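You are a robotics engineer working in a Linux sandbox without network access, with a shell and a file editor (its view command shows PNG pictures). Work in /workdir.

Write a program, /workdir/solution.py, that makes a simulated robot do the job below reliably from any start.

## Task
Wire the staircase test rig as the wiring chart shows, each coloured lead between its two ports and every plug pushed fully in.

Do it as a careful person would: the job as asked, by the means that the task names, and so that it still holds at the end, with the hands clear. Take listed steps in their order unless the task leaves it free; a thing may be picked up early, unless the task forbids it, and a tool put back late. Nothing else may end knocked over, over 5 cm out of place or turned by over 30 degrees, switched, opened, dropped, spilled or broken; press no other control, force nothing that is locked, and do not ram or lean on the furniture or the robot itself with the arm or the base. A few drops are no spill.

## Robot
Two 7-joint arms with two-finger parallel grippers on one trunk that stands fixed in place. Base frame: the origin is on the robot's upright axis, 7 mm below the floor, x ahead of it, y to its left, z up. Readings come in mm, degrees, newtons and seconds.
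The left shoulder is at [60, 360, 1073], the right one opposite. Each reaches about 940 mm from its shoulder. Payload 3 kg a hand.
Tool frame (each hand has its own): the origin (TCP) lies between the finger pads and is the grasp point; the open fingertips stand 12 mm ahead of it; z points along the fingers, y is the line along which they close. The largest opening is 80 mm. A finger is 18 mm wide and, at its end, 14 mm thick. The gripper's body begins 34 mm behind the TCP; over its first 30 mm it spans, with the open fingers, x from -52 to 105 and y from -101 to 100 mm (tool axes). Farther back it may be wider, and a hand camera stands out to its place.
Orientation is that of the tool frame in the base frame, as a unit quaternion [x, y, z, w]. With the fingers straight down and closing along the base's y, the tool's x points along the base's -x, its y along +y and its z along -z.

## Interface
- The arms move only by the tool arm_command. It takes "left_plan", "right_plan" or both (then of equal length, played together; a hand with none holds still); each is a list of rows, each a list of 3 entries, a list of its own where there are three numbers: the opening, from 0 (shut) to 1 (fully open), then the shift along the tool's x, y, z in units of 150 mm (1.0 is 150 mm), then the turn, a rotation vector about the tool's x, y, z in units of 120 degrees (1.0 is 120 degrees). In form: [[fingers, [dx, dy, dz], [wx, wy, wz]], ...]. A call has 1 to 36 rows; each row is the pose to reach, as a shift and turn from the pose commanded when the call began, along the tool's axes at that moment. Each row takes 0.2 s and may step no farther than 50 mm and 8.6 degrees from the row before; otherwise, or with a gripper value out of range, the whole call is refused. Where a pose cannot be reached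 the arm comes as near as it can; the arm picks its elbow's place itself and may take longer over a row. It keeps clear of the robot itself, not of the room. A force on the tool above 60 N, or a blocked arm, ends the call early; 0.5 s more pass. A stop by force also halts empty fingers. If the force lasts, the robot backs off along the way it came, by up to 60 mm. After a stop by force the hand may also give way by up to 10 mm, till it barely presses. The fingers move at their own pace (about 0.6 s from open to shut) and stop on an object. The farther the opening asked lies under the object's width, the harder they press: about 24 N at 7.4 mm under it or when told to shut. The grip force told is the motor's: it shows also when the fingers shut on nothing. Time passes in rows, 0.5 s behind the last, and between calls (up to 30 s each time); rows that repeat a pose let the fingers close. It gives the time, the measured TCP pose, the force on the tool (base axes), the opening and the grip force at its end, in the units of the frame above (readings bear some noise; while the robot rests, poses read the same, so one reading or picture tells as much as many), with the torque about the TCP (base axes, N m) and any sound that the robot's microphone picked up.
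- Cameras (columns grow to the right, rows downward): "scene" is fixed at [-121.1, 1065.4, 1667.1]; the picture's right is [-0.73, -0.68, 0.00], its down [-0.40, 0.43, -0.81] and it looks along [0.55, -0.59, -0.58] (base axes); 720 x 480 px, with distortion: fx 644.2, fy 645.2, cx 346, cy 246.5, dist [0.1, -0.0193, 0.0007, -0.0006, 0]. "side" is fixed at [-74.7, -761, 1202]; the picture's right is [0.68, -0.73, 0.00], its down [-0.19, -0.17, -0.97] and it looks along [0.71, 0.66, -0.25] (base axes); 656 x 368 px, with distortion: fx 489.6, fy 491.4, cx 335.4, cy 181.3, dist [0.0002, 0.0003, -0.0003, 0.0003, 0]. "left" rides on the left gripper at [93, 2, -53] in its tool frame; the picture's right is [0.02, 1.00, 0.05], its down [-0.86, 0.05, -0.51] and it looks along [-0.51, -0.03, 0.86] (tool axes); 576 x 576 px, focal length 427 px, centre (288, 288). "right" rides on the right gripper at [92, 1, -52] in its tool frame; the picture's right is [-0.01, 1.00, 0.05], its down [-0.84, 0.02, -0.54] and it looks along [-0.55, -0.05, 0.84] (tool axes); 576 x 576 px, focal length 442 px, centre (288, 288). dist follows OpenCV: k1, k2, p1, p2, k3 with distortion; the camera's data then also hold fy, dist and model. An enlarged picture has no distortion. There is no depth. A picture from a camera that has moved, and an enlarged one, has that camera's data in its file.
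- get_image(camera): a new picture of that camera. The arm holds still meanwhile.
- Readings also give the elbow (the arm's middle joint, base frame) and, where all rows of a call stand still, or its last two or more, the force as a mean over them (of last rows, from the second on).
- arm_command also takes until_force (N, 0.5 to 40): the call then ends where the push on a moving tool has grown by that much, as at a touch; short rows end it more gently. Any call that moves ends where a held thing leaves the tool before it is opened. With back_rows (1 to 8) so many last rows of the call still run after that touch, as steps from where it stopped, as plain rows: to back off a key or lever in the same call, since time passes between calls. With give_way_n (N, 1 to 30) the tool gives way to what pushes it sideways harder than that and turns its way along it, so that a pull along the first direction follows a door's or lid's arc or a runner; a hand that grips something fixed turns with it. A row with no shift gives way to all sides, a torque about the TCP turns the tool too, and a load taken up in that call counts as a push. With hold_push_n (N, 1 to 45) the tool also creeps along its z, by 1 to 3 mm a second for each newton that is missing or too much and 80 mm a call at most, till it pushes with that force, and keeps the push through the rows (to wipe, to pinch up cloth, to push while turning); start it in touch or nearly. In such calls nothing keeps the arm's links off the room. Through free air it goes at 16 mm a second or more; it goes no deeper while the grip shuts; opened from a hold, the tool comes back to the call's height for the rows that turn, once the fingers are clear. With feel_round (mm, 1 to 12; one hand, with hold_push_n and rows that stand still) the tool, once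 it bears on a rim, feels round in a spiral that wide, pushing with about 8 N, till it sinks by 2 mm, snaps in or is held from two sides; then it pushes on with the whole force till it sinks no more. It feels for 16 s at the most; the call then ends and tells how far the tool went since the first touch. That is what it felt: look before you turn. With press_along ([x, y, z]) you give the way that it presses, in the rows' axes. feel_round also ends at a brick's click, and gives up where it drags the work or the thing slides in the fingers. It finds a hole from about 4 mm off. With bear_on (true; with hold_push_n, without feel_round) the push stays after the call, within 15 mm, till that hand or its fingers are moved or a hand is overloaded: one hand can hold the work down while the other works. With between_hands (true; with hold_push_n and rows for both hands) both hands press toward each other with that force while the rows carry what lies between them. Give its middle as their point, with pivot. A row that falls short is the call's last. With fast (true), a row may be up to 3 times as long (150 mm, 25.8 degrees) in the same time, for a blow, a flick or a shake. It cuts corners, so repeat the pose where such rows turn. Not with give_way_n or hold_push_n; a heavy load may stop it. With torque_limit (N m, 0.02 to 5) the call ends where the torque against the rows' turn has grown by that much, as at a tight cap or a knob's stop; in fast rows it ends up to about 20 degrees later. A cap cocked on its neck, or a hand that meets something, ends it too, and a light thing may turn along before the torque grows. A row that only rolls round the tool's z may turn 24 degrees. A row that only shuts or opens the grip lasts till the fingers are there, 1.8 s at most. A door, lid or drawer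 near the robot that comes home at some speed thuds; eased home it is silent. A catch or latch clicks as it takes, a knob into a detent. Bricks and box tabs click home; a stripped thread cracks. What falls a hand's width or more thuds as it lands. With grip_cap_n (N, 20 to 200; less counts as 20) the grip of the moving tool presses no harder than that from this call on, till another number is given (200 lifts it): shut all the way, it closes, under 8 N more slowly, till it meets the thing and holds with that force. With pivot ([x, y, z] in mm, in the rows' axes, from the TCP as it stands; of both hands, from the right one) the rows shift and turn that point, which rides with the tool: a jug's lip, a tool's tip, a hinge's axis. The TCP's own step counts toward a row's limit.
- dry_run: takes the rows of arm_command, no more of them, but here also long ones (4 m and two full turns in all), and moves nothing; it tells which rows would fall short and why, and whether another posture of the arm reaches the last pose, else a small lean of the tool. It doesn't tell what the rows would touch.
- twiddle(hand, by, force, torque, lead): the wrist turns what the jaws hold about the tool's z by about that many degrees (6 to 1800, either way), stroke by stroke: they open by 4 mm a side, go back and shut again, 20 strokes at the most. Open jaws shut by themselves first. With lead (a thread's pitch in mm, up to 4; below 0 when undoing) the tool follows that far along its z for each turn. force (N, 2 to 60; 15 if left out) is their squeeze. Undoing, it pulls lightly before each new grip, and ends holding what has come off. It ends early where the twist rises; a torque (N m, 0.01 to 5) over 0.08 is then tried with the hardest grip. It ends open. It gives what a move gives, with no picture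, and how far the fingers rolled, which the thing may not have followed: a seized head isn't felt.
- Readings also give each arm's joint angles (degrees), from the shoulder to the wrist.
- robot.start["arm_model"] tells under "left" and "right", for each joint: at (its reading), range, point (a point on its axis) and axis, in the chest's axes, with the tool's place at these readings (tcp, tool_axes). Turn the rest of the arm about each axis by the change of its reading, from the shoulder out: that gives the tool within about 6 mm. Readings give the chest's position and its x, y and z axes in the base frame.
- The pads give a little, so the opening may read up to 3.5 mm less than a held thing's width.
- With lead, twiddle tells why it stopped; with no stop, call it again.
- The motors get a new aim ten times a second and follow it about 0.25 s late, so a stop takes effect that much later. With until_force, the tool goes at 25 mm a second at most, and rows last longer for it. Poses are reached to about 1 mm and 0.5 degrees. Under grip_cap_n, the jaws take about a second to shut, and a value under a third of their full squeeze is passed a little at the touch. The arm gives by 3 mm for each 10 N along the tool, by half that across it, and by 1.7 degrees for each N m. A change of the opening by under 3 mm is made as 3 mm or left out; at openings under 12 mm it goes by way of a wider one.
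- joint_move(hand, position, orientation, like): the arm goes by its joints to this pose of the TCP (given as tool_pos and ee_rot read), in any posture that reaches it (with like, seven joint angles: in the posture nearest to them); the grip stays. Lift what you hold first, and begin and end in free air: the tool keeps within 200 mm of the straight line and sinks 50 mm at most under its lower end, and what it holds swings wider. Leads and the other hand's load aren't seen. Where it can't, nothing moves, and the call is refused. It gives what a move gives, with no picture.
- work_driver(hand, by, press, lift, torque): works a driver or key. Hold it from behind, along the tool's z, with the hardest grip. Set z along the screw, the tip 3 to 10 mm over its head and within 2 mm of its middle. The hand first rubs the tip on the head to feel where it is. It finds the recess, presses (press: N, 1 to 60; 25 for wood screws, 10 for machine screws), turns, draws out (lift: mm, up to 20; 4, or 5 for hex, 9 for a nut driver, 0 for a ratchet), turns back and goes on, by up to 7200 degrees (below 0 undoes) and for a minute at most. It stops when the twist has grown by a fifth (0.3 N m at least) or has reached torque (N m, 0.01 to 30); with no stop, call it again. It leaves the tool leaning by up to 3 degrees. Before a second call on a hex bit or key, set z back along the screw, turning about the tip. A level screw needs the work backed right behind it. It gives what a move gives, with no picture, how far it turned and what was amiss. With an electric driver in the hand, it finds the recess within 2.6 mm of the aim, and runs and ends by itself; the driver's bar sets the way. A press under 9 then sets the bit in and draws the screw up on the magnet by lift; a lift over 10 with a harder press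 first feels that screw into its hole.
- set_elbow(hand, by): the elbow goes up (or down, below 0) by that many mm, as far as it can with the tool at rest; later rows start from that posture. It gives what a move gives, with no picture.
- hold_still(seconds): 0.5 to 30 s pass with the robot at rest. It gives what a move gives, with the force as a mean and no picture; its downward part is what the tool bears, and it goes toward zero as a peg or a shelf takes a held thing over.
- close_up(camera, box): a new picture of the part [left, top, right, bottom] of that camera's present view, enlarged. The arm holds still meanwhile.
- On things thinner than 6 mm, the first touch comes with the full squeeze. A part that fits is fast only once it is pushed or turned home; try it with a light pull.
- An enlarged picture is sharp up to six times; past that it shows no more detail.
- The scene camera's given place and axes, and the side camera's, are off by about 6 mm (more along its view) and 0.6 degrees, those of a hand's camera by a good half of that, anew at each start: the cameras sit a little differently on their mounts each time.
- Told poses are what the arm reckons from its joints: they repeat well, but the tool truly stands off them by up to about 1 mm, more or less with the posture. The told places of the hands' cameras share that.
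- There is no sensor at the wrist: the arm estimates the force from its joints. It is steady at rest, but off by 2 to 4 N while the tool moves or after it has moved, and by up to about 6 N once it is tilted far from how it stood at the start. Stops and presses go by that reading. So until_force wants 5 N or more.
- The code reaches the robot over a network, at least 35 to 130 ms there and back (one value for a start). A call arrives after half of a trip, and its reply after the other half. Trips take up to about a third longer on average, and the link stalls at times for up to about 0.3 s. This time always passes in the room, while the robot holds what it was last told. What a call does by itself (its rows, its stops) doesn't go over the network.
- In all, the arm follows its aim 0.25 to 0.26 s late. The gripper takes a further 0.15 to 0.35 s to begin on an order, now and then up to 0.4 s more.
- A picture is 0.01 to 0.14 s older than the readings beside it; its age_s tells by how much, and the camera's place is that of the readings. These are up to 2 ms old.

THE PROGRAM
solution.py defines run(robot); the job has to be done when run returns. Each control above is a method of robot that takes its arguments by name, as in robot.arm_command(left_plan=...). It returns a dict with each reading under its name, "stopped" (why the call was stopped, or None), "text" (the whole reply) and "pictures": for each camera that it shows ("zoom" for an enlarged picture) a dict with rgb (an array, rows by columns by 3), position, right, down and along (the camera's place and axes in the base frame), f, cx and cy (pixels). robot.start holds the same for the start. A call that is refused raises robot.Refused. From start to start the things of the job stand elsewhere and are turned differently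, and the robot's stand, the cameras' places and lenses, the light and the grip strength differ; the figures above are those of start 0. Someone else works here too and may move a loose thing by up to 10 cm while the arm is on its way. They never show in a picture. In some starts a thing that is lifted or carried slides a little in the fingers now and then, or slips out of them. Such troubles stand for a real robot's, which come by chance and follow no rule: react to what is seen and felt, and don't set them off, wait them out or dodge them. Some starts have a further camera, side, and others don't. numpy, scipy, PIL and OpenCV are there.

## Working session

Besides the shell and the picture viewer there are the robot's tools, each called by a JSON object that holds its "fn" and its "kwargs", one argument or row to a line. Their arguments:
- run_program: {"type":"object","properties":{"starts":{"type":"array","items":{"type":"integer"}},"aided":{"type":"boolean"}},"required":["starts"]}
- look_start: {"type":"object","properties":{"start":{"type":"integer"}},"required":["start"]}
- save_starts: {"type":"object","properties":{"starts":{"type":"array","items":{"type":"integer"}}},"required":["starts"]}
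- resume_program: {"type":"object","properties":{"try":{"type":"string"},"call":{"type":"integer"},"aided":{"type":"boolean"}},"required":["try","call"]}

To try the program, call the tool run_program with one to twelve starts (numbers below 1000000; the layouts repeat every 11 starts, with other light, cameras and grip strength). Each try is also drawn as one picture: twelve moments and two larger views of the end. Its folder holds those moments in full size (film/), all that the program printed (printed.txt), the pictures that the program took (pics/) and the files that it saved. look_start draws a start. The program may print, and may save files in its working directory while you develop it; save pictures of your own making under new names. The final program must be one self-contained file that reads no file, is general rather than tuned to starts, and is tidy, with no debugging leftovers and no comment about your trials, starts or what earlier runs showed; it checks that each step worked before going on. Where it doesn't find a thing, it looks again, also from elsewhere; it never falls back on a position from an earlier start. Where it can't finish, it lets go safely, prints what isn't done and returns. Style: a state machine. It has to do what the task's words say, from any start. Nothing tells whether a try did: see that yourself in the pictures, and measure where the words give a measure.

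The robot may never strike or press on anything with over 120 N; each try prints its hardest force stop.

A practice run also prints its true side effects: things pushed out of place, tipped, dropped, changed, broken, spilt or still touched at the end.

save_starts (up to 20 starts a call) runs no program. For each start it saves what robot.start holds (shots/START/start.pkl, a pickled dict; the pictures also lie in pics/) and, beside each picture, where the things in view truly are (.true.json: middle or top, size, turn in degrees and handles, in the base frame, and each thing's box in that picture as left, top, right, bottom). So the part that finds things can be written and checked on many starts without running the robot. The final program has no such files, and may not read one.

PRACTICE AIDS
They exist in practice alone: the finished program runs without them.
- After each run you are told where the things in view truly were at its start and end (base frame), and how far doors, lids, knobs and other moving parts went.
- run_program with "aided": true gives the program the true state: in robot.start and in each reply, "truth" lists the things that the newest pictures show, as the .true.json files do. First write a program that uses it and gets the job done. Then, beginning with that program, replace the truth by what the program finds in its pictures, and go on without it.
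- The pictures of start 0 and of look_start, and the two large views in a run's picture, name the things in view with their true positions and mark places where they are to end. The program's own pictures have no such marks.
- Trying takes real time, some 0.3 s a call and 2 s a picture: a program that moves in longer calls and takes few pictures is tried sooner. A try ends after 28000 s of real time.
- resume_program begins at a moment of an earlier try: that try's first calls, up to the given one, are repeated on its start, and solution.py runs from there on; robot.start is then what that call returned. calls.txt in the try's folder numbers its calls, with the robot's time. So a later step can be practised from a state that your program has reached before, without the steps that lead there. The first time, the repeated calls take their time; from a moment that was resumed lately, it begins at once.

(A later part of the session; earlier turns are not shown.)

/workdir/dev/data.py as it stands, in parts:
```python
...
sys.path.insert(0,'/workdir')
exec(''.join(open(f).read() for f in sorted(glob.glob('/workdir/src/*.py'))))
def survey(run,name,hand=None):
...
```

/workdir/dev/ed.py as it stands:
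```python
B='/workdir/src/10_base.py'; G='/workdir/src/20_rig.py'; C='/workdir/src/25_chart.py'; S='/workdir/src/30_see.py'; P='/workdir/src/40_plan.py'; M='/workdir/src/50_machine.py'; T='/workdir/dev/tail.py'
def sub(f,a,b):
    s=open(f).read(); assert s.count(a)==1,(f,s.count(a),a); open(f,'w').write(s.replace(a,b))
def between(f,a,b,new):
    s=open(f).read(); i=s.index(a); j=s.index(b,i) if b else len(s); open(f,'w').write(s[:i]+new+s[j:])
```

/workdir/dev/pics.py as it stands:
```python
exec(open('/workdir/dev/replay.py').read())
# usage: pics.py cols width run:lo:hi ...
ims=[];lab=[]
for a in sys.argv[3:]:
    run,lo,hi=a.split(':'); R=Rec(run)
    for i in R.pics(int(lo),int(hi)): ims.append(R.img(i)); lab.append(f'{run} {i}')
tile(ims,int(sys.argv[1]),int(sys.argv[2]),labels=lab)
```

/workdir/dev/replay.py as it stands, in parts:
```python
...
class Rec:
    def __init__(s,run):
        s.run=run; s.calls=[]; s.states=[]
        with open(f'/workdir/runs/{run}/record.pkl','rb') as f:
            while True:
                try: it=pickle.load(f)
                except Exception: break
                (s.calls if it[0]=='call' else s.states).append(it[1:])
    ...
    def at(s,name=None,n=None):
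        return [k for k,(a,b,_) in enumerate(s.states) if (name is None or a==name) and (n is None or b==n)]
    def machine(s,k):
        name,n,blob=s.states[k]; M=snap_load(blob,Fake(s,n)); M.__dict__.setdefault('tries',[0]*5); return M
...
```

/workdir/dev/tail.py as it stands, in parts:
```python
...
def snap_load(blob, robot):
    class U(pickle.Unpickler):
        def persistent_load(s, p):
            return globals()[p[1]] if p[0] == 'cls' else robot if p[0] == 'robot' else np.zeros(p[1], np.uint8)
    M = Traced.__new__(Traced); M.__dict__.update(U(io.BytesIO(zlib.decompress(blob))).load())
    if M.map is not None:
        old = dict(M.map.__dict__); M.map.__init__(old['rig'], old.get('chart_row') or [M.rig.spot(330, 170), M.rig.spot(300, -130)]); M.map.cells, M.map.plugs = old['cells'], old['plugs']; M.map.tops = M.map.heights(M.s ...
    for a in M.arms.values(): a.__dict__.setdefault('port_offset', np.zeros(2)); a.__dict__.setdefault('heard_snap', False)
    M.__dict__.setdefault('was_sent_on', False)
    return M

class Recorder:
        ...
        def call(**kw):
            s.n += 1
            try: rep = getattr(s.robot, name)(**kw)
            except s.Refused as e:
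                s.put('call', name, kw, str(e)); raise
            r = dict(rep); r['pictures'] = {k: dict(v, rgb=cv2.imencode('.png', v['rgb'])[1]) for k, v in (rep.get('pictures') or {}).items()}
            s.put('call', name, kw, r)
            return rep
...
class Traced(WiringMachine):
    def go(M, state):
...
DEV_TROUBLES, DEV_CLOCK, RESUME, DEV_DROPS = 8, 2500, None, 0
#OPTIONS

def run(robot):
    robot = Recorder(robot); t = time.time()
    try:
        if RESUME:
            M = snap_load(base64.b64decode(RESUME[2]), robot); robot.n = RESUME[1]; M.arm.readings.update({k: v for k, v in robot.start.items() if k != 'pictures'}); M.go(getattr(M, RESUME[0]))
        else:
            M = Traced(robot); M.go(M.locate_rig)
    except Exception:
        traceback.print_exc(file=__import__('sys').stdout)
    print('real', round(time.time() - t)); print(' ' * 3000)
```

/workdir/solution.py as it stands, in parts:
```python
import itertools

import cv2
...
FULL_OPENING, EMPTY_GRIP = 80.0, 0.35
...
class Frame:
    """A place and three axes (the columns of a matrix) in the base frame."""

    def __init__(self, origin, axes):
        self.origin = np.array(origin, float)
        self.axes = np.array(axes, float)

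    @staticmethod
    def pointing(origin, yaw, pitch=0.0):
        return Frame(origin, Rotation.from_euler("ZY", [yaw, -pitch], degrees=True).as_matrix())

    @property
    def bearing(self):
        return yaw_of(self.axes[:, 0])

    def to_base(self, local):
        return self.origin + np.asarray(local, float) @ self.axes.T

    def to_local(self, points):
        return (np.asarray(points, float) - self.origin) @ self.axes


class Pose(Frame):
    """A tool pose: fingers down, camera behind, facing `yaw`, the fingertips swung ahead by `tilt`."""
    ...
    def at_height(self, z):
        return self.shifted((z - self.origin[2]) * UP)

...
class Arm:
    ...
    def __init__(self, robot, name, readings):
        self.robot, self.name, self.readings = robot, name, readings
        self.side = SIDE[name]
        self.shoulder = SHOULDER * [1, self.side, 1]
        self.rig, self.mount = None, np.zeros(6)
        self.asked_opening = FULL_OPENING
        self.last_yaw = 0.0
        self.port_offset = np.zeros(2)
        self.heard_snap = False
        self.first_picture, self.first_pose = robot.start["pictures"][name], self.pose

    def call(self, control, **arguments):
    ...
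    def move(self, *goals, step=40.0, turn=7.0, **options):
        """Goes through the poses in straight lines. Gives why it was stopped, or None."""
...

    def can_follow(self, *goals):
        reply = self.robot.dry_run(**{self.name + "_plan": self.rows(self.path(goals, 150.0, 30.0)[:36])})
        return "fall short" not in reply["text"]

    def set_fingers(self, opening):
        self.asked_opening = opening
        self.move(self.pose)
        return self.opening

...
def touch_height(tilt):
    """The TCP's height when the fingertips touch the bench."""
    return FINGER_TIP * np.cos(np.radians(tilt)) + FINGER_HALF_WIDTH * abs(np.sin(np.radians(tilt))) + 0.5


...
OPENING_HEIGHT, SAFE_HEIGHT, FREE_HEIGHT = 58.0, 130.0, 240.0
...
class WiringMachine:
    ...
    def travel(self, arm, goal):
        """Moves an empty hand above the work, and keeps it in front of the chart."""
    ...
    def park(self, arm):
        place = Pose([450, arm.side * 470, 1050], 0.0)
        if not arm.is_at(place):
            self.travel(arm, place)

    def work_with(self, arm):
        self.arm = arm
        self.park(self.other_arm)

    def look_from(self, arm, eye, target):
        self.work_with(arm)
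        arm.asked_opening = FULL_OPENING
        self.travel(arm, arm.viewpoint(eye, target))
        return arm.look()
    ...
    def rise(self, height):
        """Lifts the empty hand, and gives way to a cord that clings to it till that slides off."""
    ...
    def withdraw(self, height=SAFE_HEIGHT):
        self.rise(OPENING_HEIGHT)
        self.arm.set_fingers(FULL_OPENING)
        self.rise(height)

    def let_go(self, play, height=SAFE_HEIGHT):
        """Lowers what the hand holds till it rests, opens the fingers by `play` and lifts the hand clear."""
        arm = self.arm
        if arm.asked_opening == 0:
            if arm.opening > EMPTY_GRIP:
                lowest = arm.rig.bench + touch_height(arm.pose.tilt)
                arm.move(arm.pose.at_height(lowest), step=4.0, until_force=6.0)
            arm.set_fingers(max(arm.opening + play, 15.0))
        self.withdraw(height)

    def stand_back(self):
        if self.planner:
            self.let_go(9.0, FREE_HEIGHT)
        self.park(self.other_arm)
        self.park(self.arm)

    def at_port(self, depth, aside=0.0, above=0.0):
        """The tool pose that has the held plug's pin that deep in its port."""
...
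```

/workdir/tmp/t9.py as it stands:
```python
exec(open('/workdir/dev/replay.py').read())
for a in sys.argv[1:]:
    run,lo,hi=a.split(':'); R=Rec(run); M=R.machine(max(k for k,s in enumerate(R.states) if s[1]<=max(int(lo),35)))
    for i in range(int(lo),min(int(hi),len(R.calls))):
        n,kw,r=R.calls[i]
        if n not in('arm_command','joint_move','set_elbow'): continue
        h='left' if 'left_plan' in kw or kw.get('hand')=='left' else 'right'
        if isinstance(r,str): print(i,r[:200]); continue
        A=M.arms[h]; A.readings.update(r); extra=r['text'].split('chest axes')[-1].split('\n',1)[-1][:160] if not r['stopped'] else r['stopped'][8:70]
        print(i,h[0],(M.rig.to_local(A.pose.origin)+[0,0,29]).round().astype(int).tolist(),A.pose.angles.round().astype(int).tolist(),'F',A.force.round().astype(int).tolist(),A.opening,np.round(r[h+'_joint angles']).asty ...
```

View /workdir/tmp/m.png

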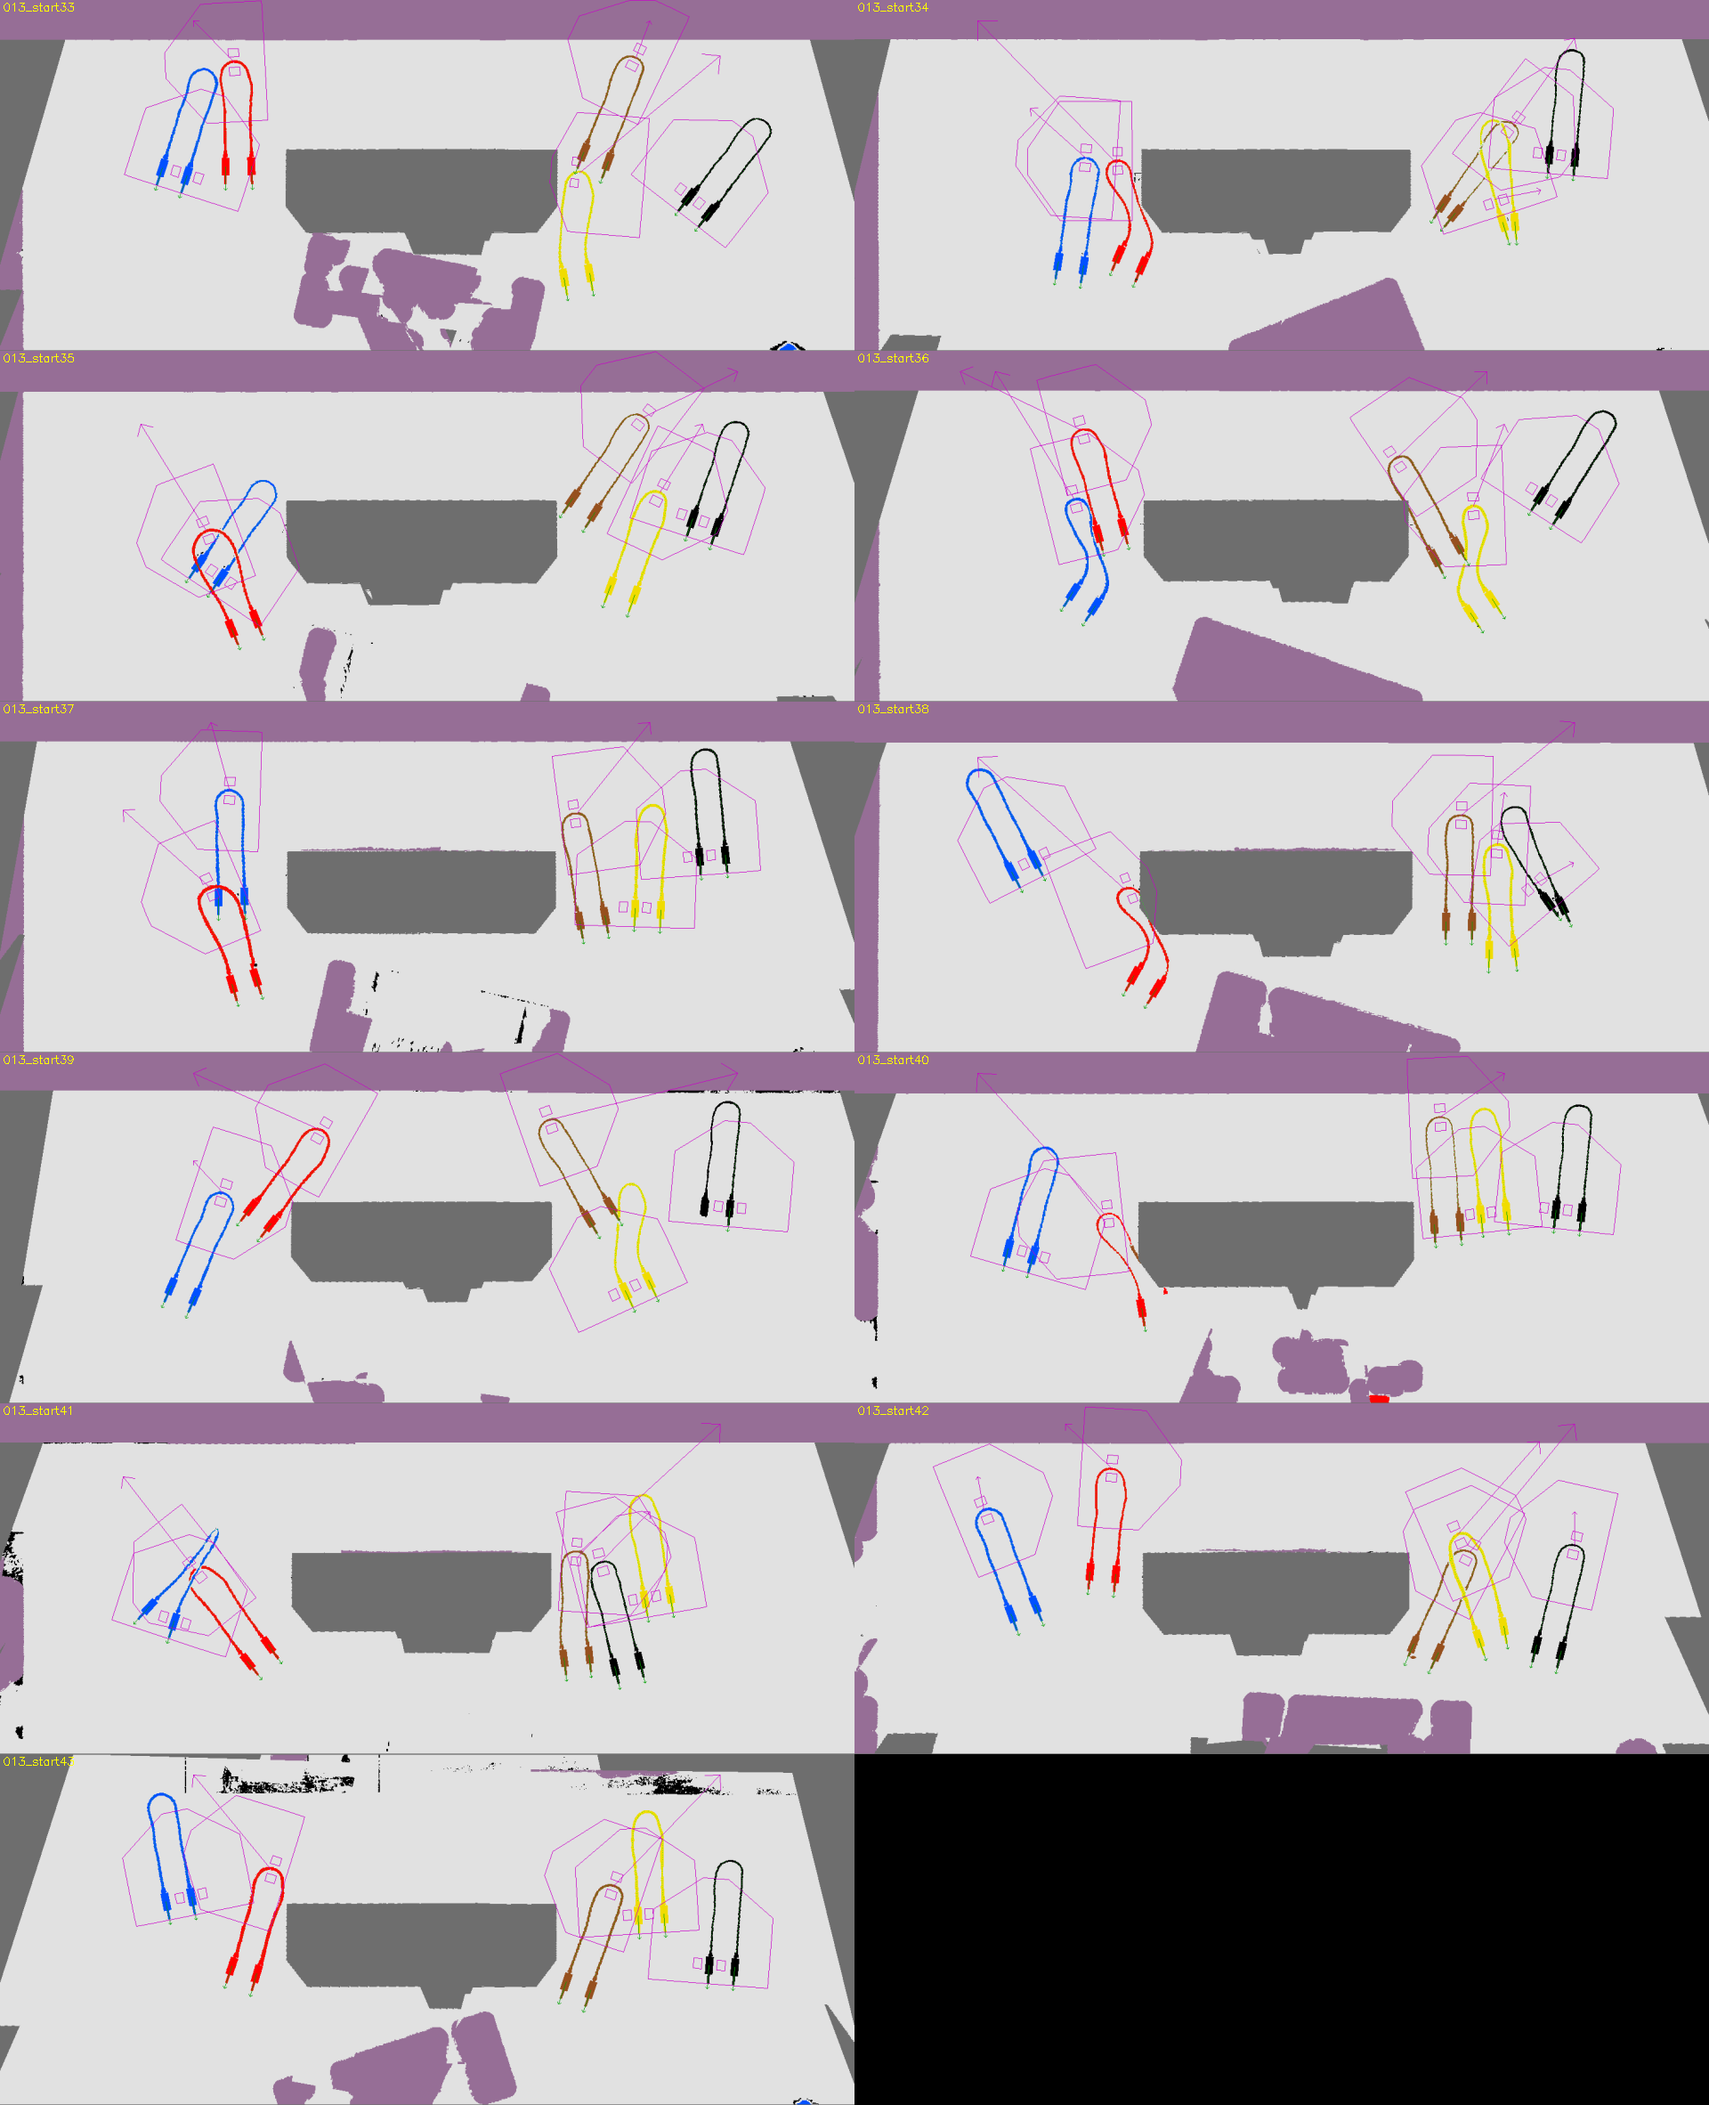

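```bash
cd /workdir && cat > tmp/t15.py <<'E'
exec(open('/workdir/dev/replay.py').read())
for run in sys.argv[1:]:
    R=Rec(run); out={'left':[],'right':[]}
    for k in R.at('choose'):
        n=R.states[k][1]; r=R.calls[n-1][2]
        for h in out: j=np.round(r[h+'_joint angles']).astype(int); out[h].append(f'{j[0]},{j[1]},{j[2]}')
    for h in out: print(run,h[0],' '.join(out[h]))
E
python3 tmp/t15.py 013_start33 013_start34 013_start36 013_start38 013_start41 014_start34 014_start38; python3 dev/log.py 014_start34 014_start38 | cut -c1-1500
```

```text
== 014_start34 ; 45G black pL [5 462] [-7] P0t19; 76 black pL [-12 459] [51]; 82G black pL [-10 456] [51] P5t18; 114G yellow cL [86 369] [15 25] o15 -> [65 451] 30; 132G yellow pL [118 401] [1] DEVDROP [-81 155 32] 0.0 TROUBLE carry: dropped | None; 152G yellow pL [5 402] [45 13] o19 P1t16; 182G yellow cL [-104 176] [52 25] -> [-131 341] 52 TROUBLE touch_down: a finger came down on something | r6 force; 196 yellow cL [-104 192] [-126 -40] -> [-134 347] -126; 198G yellow pL [-70 118] [-7 0] o17 -> [-133 282] 71 TROUBLE touch_down: the hand met something, or lost what it held | r12 force; 211G yellow cL [-97 185] [-123 -40] -> [-131 341] -123 TROUBLE drag: the hand met something, or lost what it held | r17 force; 230 yellow cL [-68 162] [-16 25] o23 -> [-146 245] -78; 232G yellow cL [-117 282] [-112 0] o15 -> [-134 -39] -112 TROUBLE touch_down: a finger came down on something | r5 force; 246 yellow cL [-68 162] [-16 25] o23 -> [-147 246] -78; 248G yellow cL [-122 276] [-119 0] o13 -> [-137 -45] -119 TROUBLE drag: the hand met something, or lost what it held | r30 force; 277G brown cL [-47 399] [56 0] o18 -> [-195 510] 55; 295G brown pL [-72 385] [-35] P2t18; 326G brown pL [-46 393] [61] P3t18 P3t19 P3t18 P3t18 aim@461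 set_down@461; 472G brown cL [-125 206] [47 0] o11 -> [-144 248] 65 TROUBLE touch_down: a finger came down on something | r5 force; 486G brown cL [-124 206] [-130 0] o11 -> [-143 248] -112 TROUBLE touch_down: a finger came down on something | r6 force; 500G brown c
== 014_start38 ; 48G black cL [50 440] [32 0] o15 -> [14 509] 55; 67G black pL [82 485] [17] P0t18; 99G black pR [-64 366] [53] P5t18; 132G brown cL [-67 316] [78 0] o18 -> [-225 510] 47; 151G brown pL [-102 383] [-45] DEVDROP [-84 204 28] 0.0 TROUBLE carry: dropped | None; 170G brown pR [-70 214] [-29] P2t19; 202 brown pL [-73 411] [29]; 205G brown pR [-77 386] [57] P3t19; 238G yellow cL [-18 378] [-90 0] o18 -> [-105 390] -94 TROUBLE survey: the left hand did not get where it was sent | None; 260G yellow pL [58 356] [-9] P1t18; 290G yellow pL [33 372] [25 0] -> [-66 358] 43; 308G yellow pR [-68 356] [43] P6t19; 341G blue pR [7 -415] [19] P9t18; 371G blue pR [15 -430] [-49] DEVDROP [-83 -192 30] 0.0 TROUBLE carry: dropped | None; 390 blue pR [-62 -171] [1] o38; 392G blue cR [-81 -196] [10 0] -> [-108 -330] -87 TROUBLE drag: the hand met something, or lost what it held | r4 force; 411G blue cR [-88 -196] [4 0] o18 -> [-110 -293] -53 TROUBLE grip: the fingers closed to 0.0 mm | None; 428G blue cR [-96 -196] [17 0] -> [-115 -286] -39 TROUBLE drag: the hand met something, or lost what it held | r5 force; 460G red cR [60 -260] [-82 -40] -> [-165 -510] -62; 492G red pR [-38 -383] [-7] P8t18; 524G red pR [-42 -397] [-93] P7t17; 555 blue cR [-73 -184] [21 25] -> [-74 -329] -65; 559G blue cR [-70 -191] [27 25] -> [-80 -325] -65 TROUBLE touch_down: the hand met something, or lost what it held | r12 force; 572 blue cR [-80 -195] [24 25] -> [-106 -299] -67; 574 blue cR [-109 -256] [55 0Traceback (most recent call last):
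  File "/workdir/tmp/t15.py", line 6, in <module>
    for h in out: j=np.round(r[h+'_joint angles']).astype(int); out[h].append(f'{j[0]},{j[1]},{j[2]}')
                             ~^^^^^^^^^^^^^^^^^^^
KeyError: 'left_joint angles'
```

```bash
cd /workdir && cat > tmp/t15.py <<'E'
exec(open('/workdir/dev/replay.py').read())
for run in sys.argv[1:]:
    R=Rec(run); out={'left':[],'right':[]}
    for k in R.at('choose'):
        n=R.states[k][1]; r=next(c[2] for c in R.calls[:n][::-1] if 'left_joint angles' in c[2])
        for h in out: j=np.round(r[h+'_joint angles']).astype(int); out[h].append(f'{j[0]},{j[1]},{j[2]}')
    for h in out: print(run,h[0],' '.join(x for x,_ in itertools.groupby(out[h])))
E
python3 tmp/t15.py 013_start33 013_start34 013_start36 013_start38 013_start41 014_start34 014_start38
```

```text
013_start33 l -16,-4,5 44,-7,-53 46,-8,-54 54,-9,-62 71,-20,-75 41,-7,-50 93,15,-110 83,-45,-75 97,-76,-66 64,-68,-64 60,-61,-63 59,-60,-63
013_start33 r -27,-24,11 -26,-24,10 -23,-23,7 -20,-24,4 -18,-24,2 -16,-23,1 -15,-23,-1 1,28,3 5,29,-3 6,28,-4 17,30,-19
013_start34 l -8,17,16 8,16,-2 12,16,-8 3,-25,-18 17,16,-14 26,17,-23 27,17,-25 19,-28,-33 26,17,-23 14,16,-10 38,20,-38 28,18,-27 20,-28,-33 20,-29,-34 20,-28,-35 22,-29,-35
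013_start34 r -60,-31,42 -63,-33,44 -133,-39,102 -80,-45,57 -78,-44,56 -132,-44,98 -84,-50,60 -83,-49,59 -82,-48,59 -132,-58,87 -132,-47,96 -132,-45,97 -134,-40,103
013_start36 l -12,7,17 25,7,-22 22,7,-20 -16,8,21 13,7,-10 5,7,-1 7,7,-3 3,7,1 10,7,-6 3,7,0 -6,-24,-10 -5,-24,-10 -4,-24,-11
013_start36 r -26,-24,10 -24,-24,8 -21,-23,5 -19,-24,3 -16,-23,0 -13,-23,-2 -12,-24,-4 -31,9,21 32,12,-46 20,10,-33 26,10,-39 35,13,-50
013_start38 l -13,-23,-2 1,16,15 5,16,11 -9,-24,-6 13,16,1 42,19,-33 28,-32,-42 40,19,-30 23,16,-10 22,16,-9 27,17,-15 30,17,-18 19,-28,-33 20,-28,-34 21,-29,-35 48,31,-9 29,16,-17 31,25,-19 15,19,-24 22,16,-8 22,24,-8 7,18,-14 4,-25,-19
013_start38 r 5,6,-31 12,-26,-27 14,-27,-29 22,6,-49 22,-29,-36 22,-29,-35 36,10,-65 33,-34,-46 33,-33,-46 31,-33,-44 37,10,-65 84,-17,-102 82,-48,-84 82,-44,-86 81,-40,-87 81,-35,-90 81,-26,-95 81,-38,-88 91,-40,-94 87,-45,-104 50,-48,-59 99,-15,-87 82,-25,-96 93,-30,-102 90,-39,-113
013_start41 l -13,14,20 -4,14,11 0,14,6 -11,-24,-5 28,15,-26 49,20,-51 38,17,-37 37,16,-36 44,18,-44 44,18,-45 33,-34,-46 32,-34,-45 33,-34,-45
013_start41 r -16,-24,0 -14,-24,-2 -4,10,-10 -5,-24,-10 -4,-24,-11 -3,-24,-12 -2,-24,-13 8,11,-24 9,10,-25 13,11,-29 40,17,-60
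014_start34 l -9,16,17 8,16,-3 19,35,-18 26,29,7 7,15,-2 9,16,-4 13,15,-8 30,18,-28 25,16,-23 127,-47,-95 161,-58,-114 126,-53,-91 126,-50,-93 148,-61,-114 126,-50,-93 148,-61,-114 126,-50,-93 126,-49,-94 127,-65,-81 130,-77,-72 127,-62,-83 126,-50,-93 125,-49,-94 126,-57,-87 59,-60,-63 59,-59,-63 58,-58,-62 57,-56,-62 56,-55,-62 55,-54,-61 162,-53,-119
014_start34 r -60,-31,41 -60,-32,42 -61,-32,42 -61,-31,42 -61,-32,42 -60,-32,42 -60,-31,42 -60,-31,41 -59,-31,41 -60,-31,41 -60,-32,42 -60,-32,41 -60,-31,41 -135,-38,105 -132,-50,93 -132,-50,94 -133,-44,98 -133,-42,100 -134,-42,101 -134,-39,103 -135,-36,106 -75,-41,54
014_start38 l -12,-24,-3 8,16,7 14,16,1 -1,-24,-14 25,16,-12 55,22,-48 38,-37,-50 56,36,-40 39,-37,-50 40,18,-29 46,20,-37 48,20,-40 34,-35,-46 34,-35,-47 34,-34,-47 34,-34,-46 59,33,-24 43,19,-33 42,27,-34 28,22,-40 25,-30,-38 51,31,-13 33,16,-21 34,25,-23 18,19,-28 17,-27,-31 18,-28,-32 17,-28,-32 17,-28,-31
014_start38 r 4,6,-30 12,-26,-26 14,-26,-28 20,7,-47 22,-29,-36 22,-29,-35 -4,5,-21 -1,-24,-14 7,5,-32 12,-26,-26 14,-27,-28 13,-27,-28 5,6,-31 41,13,-70 96,-10,-117 134,-22,-142 45,14,-75 41,12,-70 37,10,-65 32,17,-59 1,33,-58 30,-32,-43 35,10,-63 32,17,-60 1,32,-58 30,-32,-42 84,-18,-101 81,-39,-88 97,-52,-110 104,-40,-85 81,-34,-90 97,-46,-114 92,-47,-104 82,-31,-92 81,-41,-87
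```

```bash
cd /workdir && ls dev tmp | head -80; cat dev/resume.py 2>/dev/null; grep -n "drag\|touch_down" runs/014_start42/printed.txt | sed -n 1,20p; python3 tmp/t9.py 014_start42:308:324 | cut -c1-120
```

```text
dev:
base.py
build.sh
data.py
ed.py
log.py
log.sh
maps.py
mont.py
pics.py
ports0.py
replay.py
survey.py
tail.py

tmp:
a1.py
col.pkl
col.py
col2.py
first.py
m.png
m1.png
scenes0.png
scenes1.png
scenes2.png
src_010
src_012
t1.py
t10.py
t11.py
t12.py
t13.py
t14.py
t15.py
t2.py
t3.py
t4.py
t5.py
t6.py
t7.py
t8.py
t9.py
tr.py
7:[47 68s] touch_down yellow cord left [-36. 313.] [-70.   0.] op 18 -> [-195.  450.] -104
9:[53 80s] drag 
13:[65 111s] touch_down yellow plug left [-47. 368.] [-19.  18.] op 26
23:[94 171s] touch_down yellow plug left [-32. 412.] [51.  0.] op 26 -> [-132.  302.] 72
25:[100 182s] drag 
29:[113 214s] touch_down yellow plug right [-131.  299.] [69. 18.] op 26
39:[145 285s] touch_down brown cord left [ -3. 333.] [61.  0.] op 18 -> [-225.  510.] 53
41:[151 296s] drag 
45:[163 330s] touch_down brown plug left [-100.  388.] [-33.  18.] op 26
54:[182 376s] touch_down brown plug left [-76. 257.] [-25.  18.] op 26
63:[201 416s] touch_down brown plug left [-71. 257.] [-29.  18.] op 26
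73:[230 473s] touch_down brown plug left [-68. 409.] [71. 18.] op 26
83:[260 539s] touch_down black cord left [-15. 513.] [76.  0.] op 18 -> [-75. 540.] 73
85:[266 551s] drag 
89:[278 574s] touch_down black plug left [ 78. 465.] [-13.  18.] op 26
99:[309 640s] touch_down black plug left [ 63. 448.] [47.  0.] op 26 -> [-134.  302.] 76
101:[315 652s] drag 
105:[327 682s] touch_down black plug left [-116.  381.] [9. 0.] op 26 -> [-134.  302.] 76
107:[333 693s] drag 
111:[345 718s] touch_down black NUDGE left [-111.  129.] [19.  0.] op 0 -> [-123.  164.] 19
309 l [63, 448, 129] [47, 0, 0] F [-2, -1, -3] 26.2 [21, 56, -31, 70, 29, 62, 35] 
311 l [62, 448, 18] [47, 0, 0] F [-1, 0, -1] 26.2 [18, 67, -27, 66, 31, 54, 34] 
312 l [63, 448, 12] [47, 0, 0] F [0, 0, 0] 26.2 [18, 68, -26, 65, 31, 54, 35] in row 7 (left hand): the force on the too
313 l [63, 448, 12] [47, 0, 0] F [0, 0, 0] 26.2 [18, 68, -26, 65, 31, 54, 35] 
314 l [63, 448, 12] [47, 0, 0] F [0, 0, 0] 11.5 [18, 68, -26, 65, 31, 54, 35] 
315 l [-134, 302, 27] [76, 0, 0] F [1, 1, -2] 11.5 [48, 42, -31, 116, 40, 33, 65] 
316 l [-134, 301, 12] [76, 0, 0] F [-1, 2, 1] 11.5 [47, 44, -29, 115, 41, 32, 65] 
317 l [-133, 301, 12] [76, 0, 0] F [1, 1, 2] 31.4 [47, 44, -29, 115, 41, 32, 65] 
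318 l [-134, 302, 57] [76, 0, 0] F [1, 0, -1] 31.5 [50, 39, -33, 117, 37, 35, 67] 
319 l [-133, 302, 57] [76, 0, 0] F [-1, -1, -2] 79.8 [50, 39, -33, 117, 37, 35, 67] 
320 l [-133, 301, 130] [76, 0, 0] F [0, -1, -4] 79.8 [56, 30, -41, 119, 30, 41, 72] 
321 l [-155, 96, 288] [1, -17, 0] F [0, 1, -2] 79.8 [48, 33, -23, 80, 20, 86, 24] 
323 l [-103, 405, 353] [1, -15, 0] F [0, 0, -2] 79.8 [35, 20, -36, 91, 12, 88, -1] heard: thud
```

```bash
cd /workdir && cat > dev/resume.py <<'E'
# usage: resume.py run n [options] : builds a dev solution.py that goes on from the state that began after call n
import sys,pickle,base64,glob
run,n=sys.argv[1],int(sys.argv[2]); last=None
with open(f'/workdir/runs/{run}/record.pkl','rb') as f:
    while True:
        try: it=pickle.load(f)
        except Exception: break
        if it[0]=='state' and it[2]==n and (last is None): last=it
src=''.join(open(f).read() for f in sorted(glob.glob('/workdir/src/*.py')))
opt=(sys.argv[3]+'; ' if len(sys.argv)>3 else '')+f"RESUME=({last[1]!r},{n},{base64.b64encode(last[3])!r})"
open('/workdir/solution.py','w').write(src+open('/workdir/dev/tail.py').read().replace('#OPTIONS',opt)); print(last[1],n)
E
python3 - <<'E'
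exec(open('/workdir/dev/ed.py').read())
sub(B,"import itertools\n","import contextlib\nimport itertools\n")
sub(B,"""        self.first_picture, self.first_pose = robot.start["pictures"][name], self.pose
""","""        self.first_picture, self.first_pose, self.first_joints = robot.start["pictures"][name], self.pose, self.joints
""")
sub(B,"""    @property
    def pose(self):
        yaw, roll""","""    @property
    def joints(self):
        return list(self.readings[self.name + "_joint angles"])

    @property
    def is_twisted(self):
        \"\"\"Straight moves close to the shoulder roll the upper arm round, towards the ends of its joints' ranges.\"\"\"
        return abs(self.joints[2] - self.first_joints[2]) > 55

    @property
    def pose(self):
        yaw, roll""")
sub(B,"""    def can_follow(self, *goals):""","""    def untwist(self):
        with contextlib.suppress(self.robot.Refused):
            self.call("joint_move", hand=self.name, position=list(self.readings[self.name + "_tool_pos"]),
                      orientation=list(self.readings[self.name + "_ee_rot"]), like=self.first_joints)

    def can_follow(self, *goals):""")
sub(M,"""            self.travel(arm, place)

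    def work_with(self, arm):
        self.arm = arm
        self.park(self.other_arm)
""","""            self.travel(arm, place)
        if arm.is_twisted:
            arm.untwist()

    def work_with(self, arm):
        self.arm = arm
        self.park(self.other_arm)
        if arm.is_twisted:
            self.park(arm)
""")
between(M,"    def let_go(self","    def stand_back",'''    def let_go(self, play, height=SAFE_HEIGHT):
        """Lowers what the hand holds till it rests, opens the fingers by `play` and lifts the hand clear.

        On the way up the fingers shut once more, to feel that nothing has clung to them.
        """
        arm = self.arm
        for _ in range(4 if arm.asked_opening == 0 else 0):
            if arm.opening > EMPTY_GRIP:
                lowest = arm.rig.bench + touch_height(arm.pose.tilt)
                arm.move(arm.pose.at_height(lowest), step=4.0, until_force=6.0)
            arm.set_fingers(max(arm.opening + play, 15.0))
            self.rise(OPENING_HEIGHT)
            if arm.set_fingers(0.0) < EMPTY_GRIP:
                break
        self.withdraw(height)

''')
sub(T,"a.__dict__.setdefault('heard_snap', False)","a.__dict__.setdefault('heard_snap', False); a.__dict__.setdefault('first_joints', [0, -22, 0, 141, 0, 61, 0])")
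sub(T,"M.go(getattr(M, RESUME[0]))","M.troubles = 0; M.go(getattr(M, RESUME[0]))")
E
python3 dev/resume.py 014_start42 315 "DEV_CLOCK=800"
```

```text
drag 315
```

{"fn": "resume_program", "kwargs": {
  "try": "014_start42",
  "call": 315
}}

```text
start 42: the program ran to its end; ended at 808 s after 74 calls; force stops 0; side effects: none; picture: runs/018_start42/film.png
truly, at the start (base frame, mm): brown test lead middle [819.0, 203.0, 738.0]; brown plug middle [927.0, 181.0, 741.0], turned -113.0 degrees; brown plug middle [913.0, 139.0, 741.0], turned -113.0 degrees; black test lead middle [810.0, 396.0, 738.0]; black plug middle [921.0, 393.0, 741.0], turned -103.0 degrees; black plug middle [912.0, 350.0, 741.0], turned -103.0 degrees; yellow test lead middle [788.0, 239.0, 739.0]; yellow plug middle [880.0, 295.0, 741.0], turned -76.0 degrees; yellow plug middle [901.0, 253.0, 742.0], turned -71.0 degrees; red test lead middle [686.0, -384.0, 738.0]; red plug middle [797.0, -372.0, 741.0], turned -95.0 degrees; red plug middle [793.0, -415.0, 741.0], turned -95.0 degrees; blue test lead middle [757.0, -567.0, 738.0]; blue plug middle [850.0, -506.0, 741.0], turned -68.0 degrees; blue plug middle [866.0, -547.0, 741.0], turned -68.0 degrees; right test rig rocker middle [807.0, -161.0, 813.0], turned to -6.0 degrees (shut -6.0, open 6.0)
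truly, at the end (base frame, mm): brown test lead middle [643.0, 0.0, 749.0]; brown plug middle [746.0, -35.0, 764.0], turned -89.0 degrees; brown plug middle [745.0, 17.0, 763.0], turned -89.0 degrees; black test lead middle [628.0, 90.0, 752.0]; black plug middle [660.0, 4.0, 755.0], turned -173.0 degrees; black plug middle [744.0, 92.0, 764.0], turned -89.0 degrees; yellow test lead middle [667.0, -53.0, 757.0]; yellow plug middle [748.0, -162.0, 764.0], turned -89.0 degrees; yellow plug middle [745.0, 55.0, 764.0], turned -89.0 degrees; red test lead middle [635.0, -321.0, 744.0]; red plug middle [749.0, -251.0, 764.0], turned -89.0 degrees; red plug middle [716.0, -431.0, 741.0], turned -117.0 degrees; blue test lead middle [757.0, -567.0, 738.0]; blue plug middle [850.0, -506.0, 741.0], turned -68.0 degrees; blue plug middle [866.0, -547.0, 741.0], turned -68.0 degrees; right test rig rocker middle [807.0, -161.0, 813.0], turned to -6.0 degrees (shut -6.0, open 6.0)
truly, parts that move: right test rig rocker turns from -6 (shut) to 6 (open) degrees: -6 at the start, -6 to -6 on the way, -6 at the end; left test rig rocker turns from -6 (shut) to 6 (open) degrees: -6 at the start, -6 to -6 on the way, -6 at the end
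```

```bash
cd /workdir && python3 dev/log.py 018_start42; cat > tmp/t9r.py <<'E'
exec(open('/workdir/tmp/t9.py').read().replace("R.machine(max(k for k,s in enumerate(R.states) if s[1]<=max(int(lo),35)))","R.machine(0)"))
E
python3 tmp/t9r.py 018_start42:0:44 | cut -c1-60,90-130; python3 dev/pics.py 4 400 018_start42:0:44
```

```text
== 018_start42 ; 338G red cR [-150 -278] [-95 0] o18 -> [-225 -360] -73; 358G red pR [-75 -282] [17] P8t17 DEV STOP real 181
0 l [-134, 301, 27] [76, 0, 0] F [0, 0, -2] 11.5 [49, 42, -3
1 l [-134, 301, 12] [76, 0, 0] F [2, 1, 0] 11.5 [47, 44, -29
2 l [-134, 301, 12] [76, 0, 0] F [2, 1, 0] 31.5 [47, 44, -30
3 l [-134, 302, 57] [76, 0, 0] F [1, 0, -1] 31.5 [50, 39, -3
4 l [-134, 302, 57] [76, 0, 0] F [1, 0, -1] 11.7 [50, 39, -3
5 l [-134, 301, 12] [76, 0, 0] F [2, 3, -1] 11.7 [47, 44, -2
6 l [-134, 301, 12] [76, 0, 0] F [2, 2, -1] 31.7 [47, 44, -2
7 l [-134, 302, 58] [76, 0, 0] F [0, 1, -2] 31.7 [50, 38, -3
8 l [-134, 302, 58] [76, 0, 0] F [0, 1, -2] 11.5 [50, 38, -3
9 l [-134, 302, 12] [76, 0, 0] F [-3, 3, 5] 11.5 [47, 44, -2
10 l [-134, 302, 12] [76, 0, 0] F [1, 2, 2] 31.4 [47, 44, -2
11 l [-133, 302, 57] [76, 0, 0] F [1, 0, -2] 31.5 [50, 39, -
12 l [-133, 302, 57] [76, 0, 0] F [1, 0, -2] 11.5 [50, 39, -
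13 l [-134, 302, 12] [76, 0, 0] F [0, 0, -1] 11.5 [47, 44, -
14 l [-134, 302, 12] [76, 0, 0] F [0, 0, -1] 31.5 [47, 44, -
15 l [-133, 301, 58] [76, 0, 0] F [-1, 1, -2] 31.5 [51, 39, 
16 l [-133, 301, 58] [76, 0, 0] F [-1, 1, -2] 11.5 [51, 39, 
17 l [-133, 301, 58] [76, 0, 0] F [-1, 1, -2] 79.5 [51, 39, 
18 l [-134, 302, 130] [76, 0, 0] F [1, 0, -2] 79.5 [56, 30, 
19 l [-156, 94, 288] [1, -18, 0] F [1, 1, -2] 79.5 [49, 33, hud
21 l [-102, 405, 353] [1, -15, 0] F [0, 1, -1] 79.5 [34, 20,
23 l [-300, 573, 314] [0, 0, 0] F [1, 1, -1] 79.5 [26, -30, 
24 r [-150, -281, 130] [86, 0, 0] F [-1, 2, 1] 79.7 [-6, 19,
26 r [-149, -278, 130] [-95, 0, 0] F [0, 2, 1] 17.6 [22, 21,
28 r [-150, -278, 18] [-95, 0, 0] F [1, 2, 1] 17.6 [16, 36, 
29 r [-149, -278, 12] [-94, 0, 0] F [0, -1, 5] 17.8 [16, 37,
30 r [-149, -278, 12] [-94, 0, 0] F [0, 0, 5] 17.8 [16, 37, 
31 r [-149, -278, 12] [-94, 0, 0] F [-2, 0, 5] 2.6 [16, 37, 
32 r [-225, -360, 26] [-73, 0, 0] F [2, 4, 0] 2.6 [3, 28, -1
33 r [-225, -360, 13] [-73, 0, 0] F [1, 1, 2] 2.6 [2, 30, -1
34 r [-226, -360, 13] [-73, 0, 0] F [0, 1, 2] 22.6 [2, 30, -
35 r [-225, -360, 58] [-73, 0, 0] F [0, 2, -2] 22.6 [6, 23, 
36 r [-225, -359, 58] [-73, 0, 0] F [0, 2, -2] 0.0 [6, 23, -
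37 r [-225, -360, 58] [-73, 0, 0] F [0, 2, -2] 80.0 [6, 23, 
38 r [-225, -359, 130] [-73, 0, 0] F [-1, 3, 1] 80.0 [10, 12
39 r [-153, -83, 280] [1, -18, 0] F [0, 2, 0] 80.0 [19, 18, 
41 r [-101, -394, 344] [1, -14, 0] F [0, 3, 0] 80.0 [2, 22, 
43 r [-71, -283, 130] [17, 18, 0] F [-1, 3, -1] 80.0 [-1, 26
```

View /workdir/tmp/m.png

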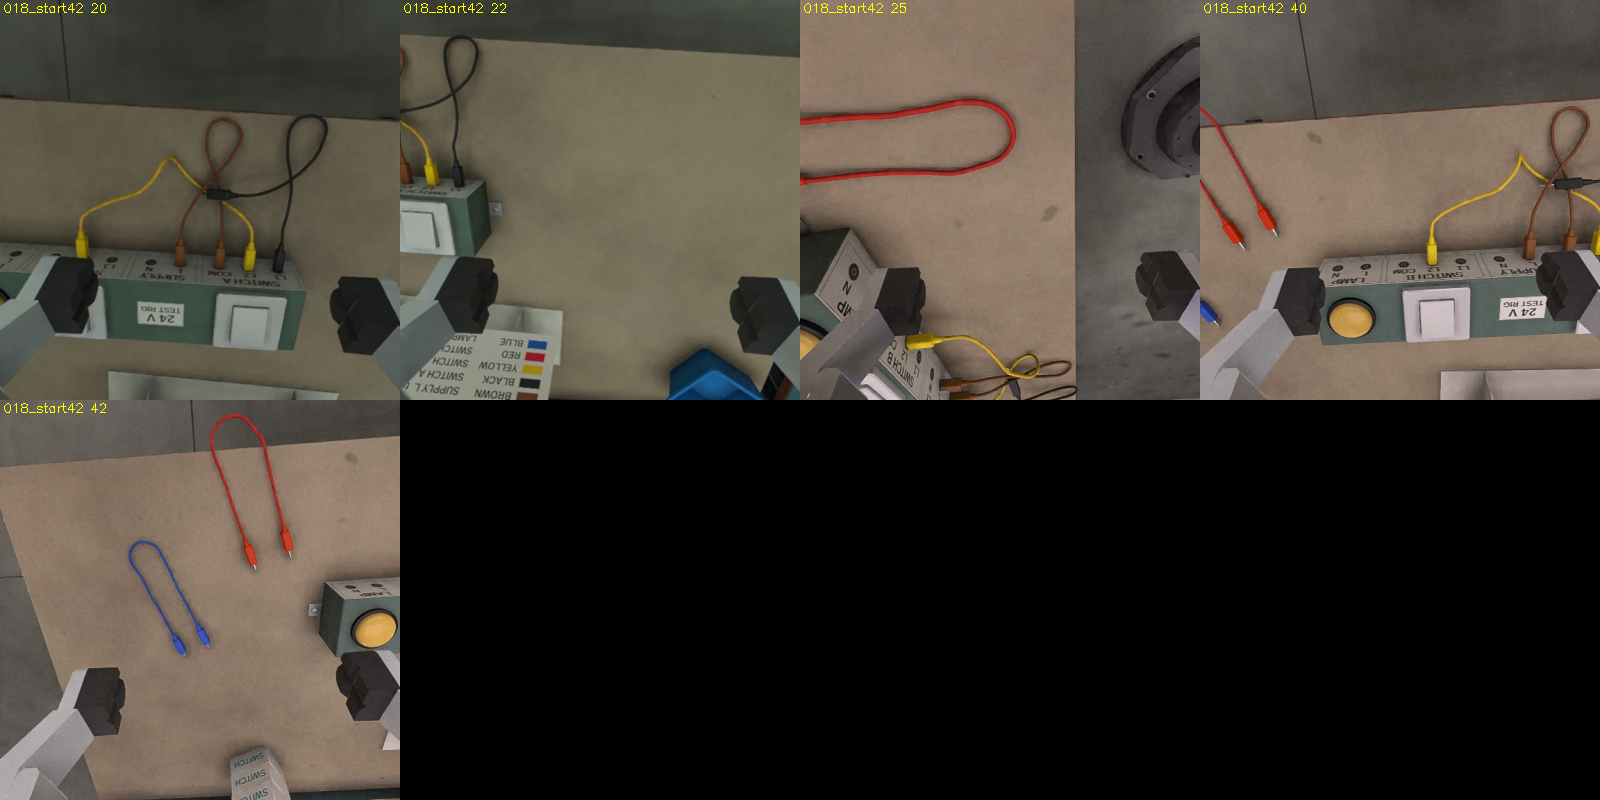

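```bash
cd /workdir; ls runs/017_start42; tail -50 runs/017_start42/solution.py 2>/dev/null | cut -c1-200; cat runs/017_start42/printed.txt | cut -c1-200 | head -30; cat runs/016_start42/printed.txt | cut -c1-200 | head -30
```

```text
calls.txt
film
film.png
pics
printed.txt
solution.py
        pose = Pose(eye, yaw_of(sight), np.degrees(np.arctan2(np.hypot(*sight[:2]), -sight[2])) - lean - below)
        return pose.shifted(eye - self.view_from(pose).origin)

    def look(self):
        return Picture(self.call("get_image", camera=self.name)["pictures"][self.name], self.mount)

    def look_closer(self, point, radius):
        """An enlarged picture of what lies within `radius` of a point."""
        view = self.view_from(self.pose)
        size = view.rgb.shape[0]
        half = int(np.clip(view.f * radius / view.to_local(point)[2], size / 12, size / 2))
        col, row = np.clip(view.project(point), half, size - half).astype(int).tolist()
        reply = self.call("close_up", camera=self.name, box=[col - half, row - half, col + half, row + half])
        return Picture(reply["pictures"]["zoom"], self.mount)

    def fingers(self, margin):
        """Convex solids round the fingers as they stand."""
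        inner, wide = self.opening / 2 - margin, FINGER_HALF_WIDTH + margin
        outer = self.opening / 2 + FINGER_THICKNESS + margin
        tip = box((-wide, wide), (inner, outer), (-10, FINGER_TIP + margin))
        root = np.vstack([box((-wide, wide), (inner, outer), [-5]),
                          box((-wide - 2, wide + 2), (inner, outer + 13), (-20, -45))])
        return [self.pose.to_base(solid * [1, side, 1]) for solid in (tip, root) for side in (1, -1)]


def run(robot):
    robot.start["pictures"] = robot.get_image(camera="left")["pictures"]
    A = Arm(robot, "left", dict(robot.start)); A.last_yaw = 76; A.asked_opening = 31.4
    z0 = A.pose.origin[2]
    def plug():
        r = robot.get_image(camera="left")
        return [t for t in r.get("truth", []) if t["name"] == "black plug"][0]
    def on(): return plug()["centre"][2] > 755
    def roll(p):
        A.move(Pose(p.origin + 35 * UP, p.yaw, 0, 35), Pose(p.origin + 35 * UP, p.yaw, 0, -35), step=10)
    def wipe(tilt):
        def f(p):
            r = Pose(p.origin + 25 * UP, p.yaw, tilt); A.move(r); A.move(r.shifted(-30 * UP), step=4, until_force=6); low = A.pose.shifted(UP)
            A.move(low, low.shifted(8 * p.axes[:, 1]), low.shifted(-8 * p.axes[:, 1]), low, step=4)
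        return f
    def yaw(p): A.move(*[Pose(p.origin + 20 * UP, p.yaw + d) for d in (0, 50, -50, 0)], step=10)
    def shake(p):
        A.call("arm_command", left_plan=[[31.4 / 80, [0, 40 * s / 150, 0], [0, 0, 0]] for s in (1, -1, 1, -1, 0)], fast=True)
    for name, f in (("roll", roll), ("wipe-25", wipe(-25)), ("wipe30", wipe(30)), ("yaw", yaw), ("shake", shake)):
        p = A.pose; up = p.shifted(30 * UP); A.move(up, step=10); a = on()
        if a: f(p); A.move(A.pose.at_height(up.origin[2]), up, step=10)
        b = on(); t = plug(); print(name, a, b, t["centre"], t["yaw"])
        if not b:
            y = t["yaw"] + 90; p = Pose(np.r_[t["centre"][:2], z0] - 6 * heading(y), y); A.move(p.shifted(30 * UP))
        A.move(p, step=5); A.set_fingers(0.0); A.move(p.shifted(15 * UP), p.shifted(15 * UP + 10 * heading(p.yaw)), p.shifted(15 * UP), p, step=5); A.set_fingers(31.4)
roll True True [614.0, 208.0, 770.0] -15.0
wipe-25 False False [623.0, 206.0, 741.0] -18.0
wipe30 False False [623.0, 206.0, 741.0] -19.0
yaw False False [624.0, 206.0, 741.0] -21.0
shake False False [624.0, 205.0, 741.0] -23.0
lifted [([-7.0, 9.0, 6.0], 90)] [-0.4  0.7 -3.5]
down 20 z 9.4 [([-7.0, 10.0, 5.0], 90)] [1.3 1.4 0.2]
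wiped [([-7.0, 9.0, 5.0], 90)] [-0.5  1.3 -0.8]
up [([-7.0, 9.0, 5.0], 90)] [ 1.6  1.2 -1. ]
down -20 z 9.4 [([-7.0, 8.0, 6.0], 90)] [ 0.6  0.3 -1.3]
wiped [([-7.0, 9.0, 6.0], 90)] [-0.8  0.5 -1. ]
up [([-8.0, 9.0, 6.0], 90)] [ 0.6  1.4 -1.2]
down 35 z 14.9 [([-14.0, -4.0, 23.0], 90)] [ 0.5  1.4 -0.7]
wiped [([-14.0, 5.0, 30.0], 90)] [ 0.8  2.4 -0.8]
up [([-14.0, 8.0, 36.0], 90)] [ 1.2  1.6 -1. ]
down -35 z 27.4 [([-13.0, 26.0, 23.0], 90)] [ 0.4 -0.1 -2.5]
wiped [([-14.0, 17.0, 29.0], 90)] [ 2.1  0.  -0.5]
up [([-14.0, 9.0, 36.0], 90)] [ 1.6  0.6 -2.3]
```

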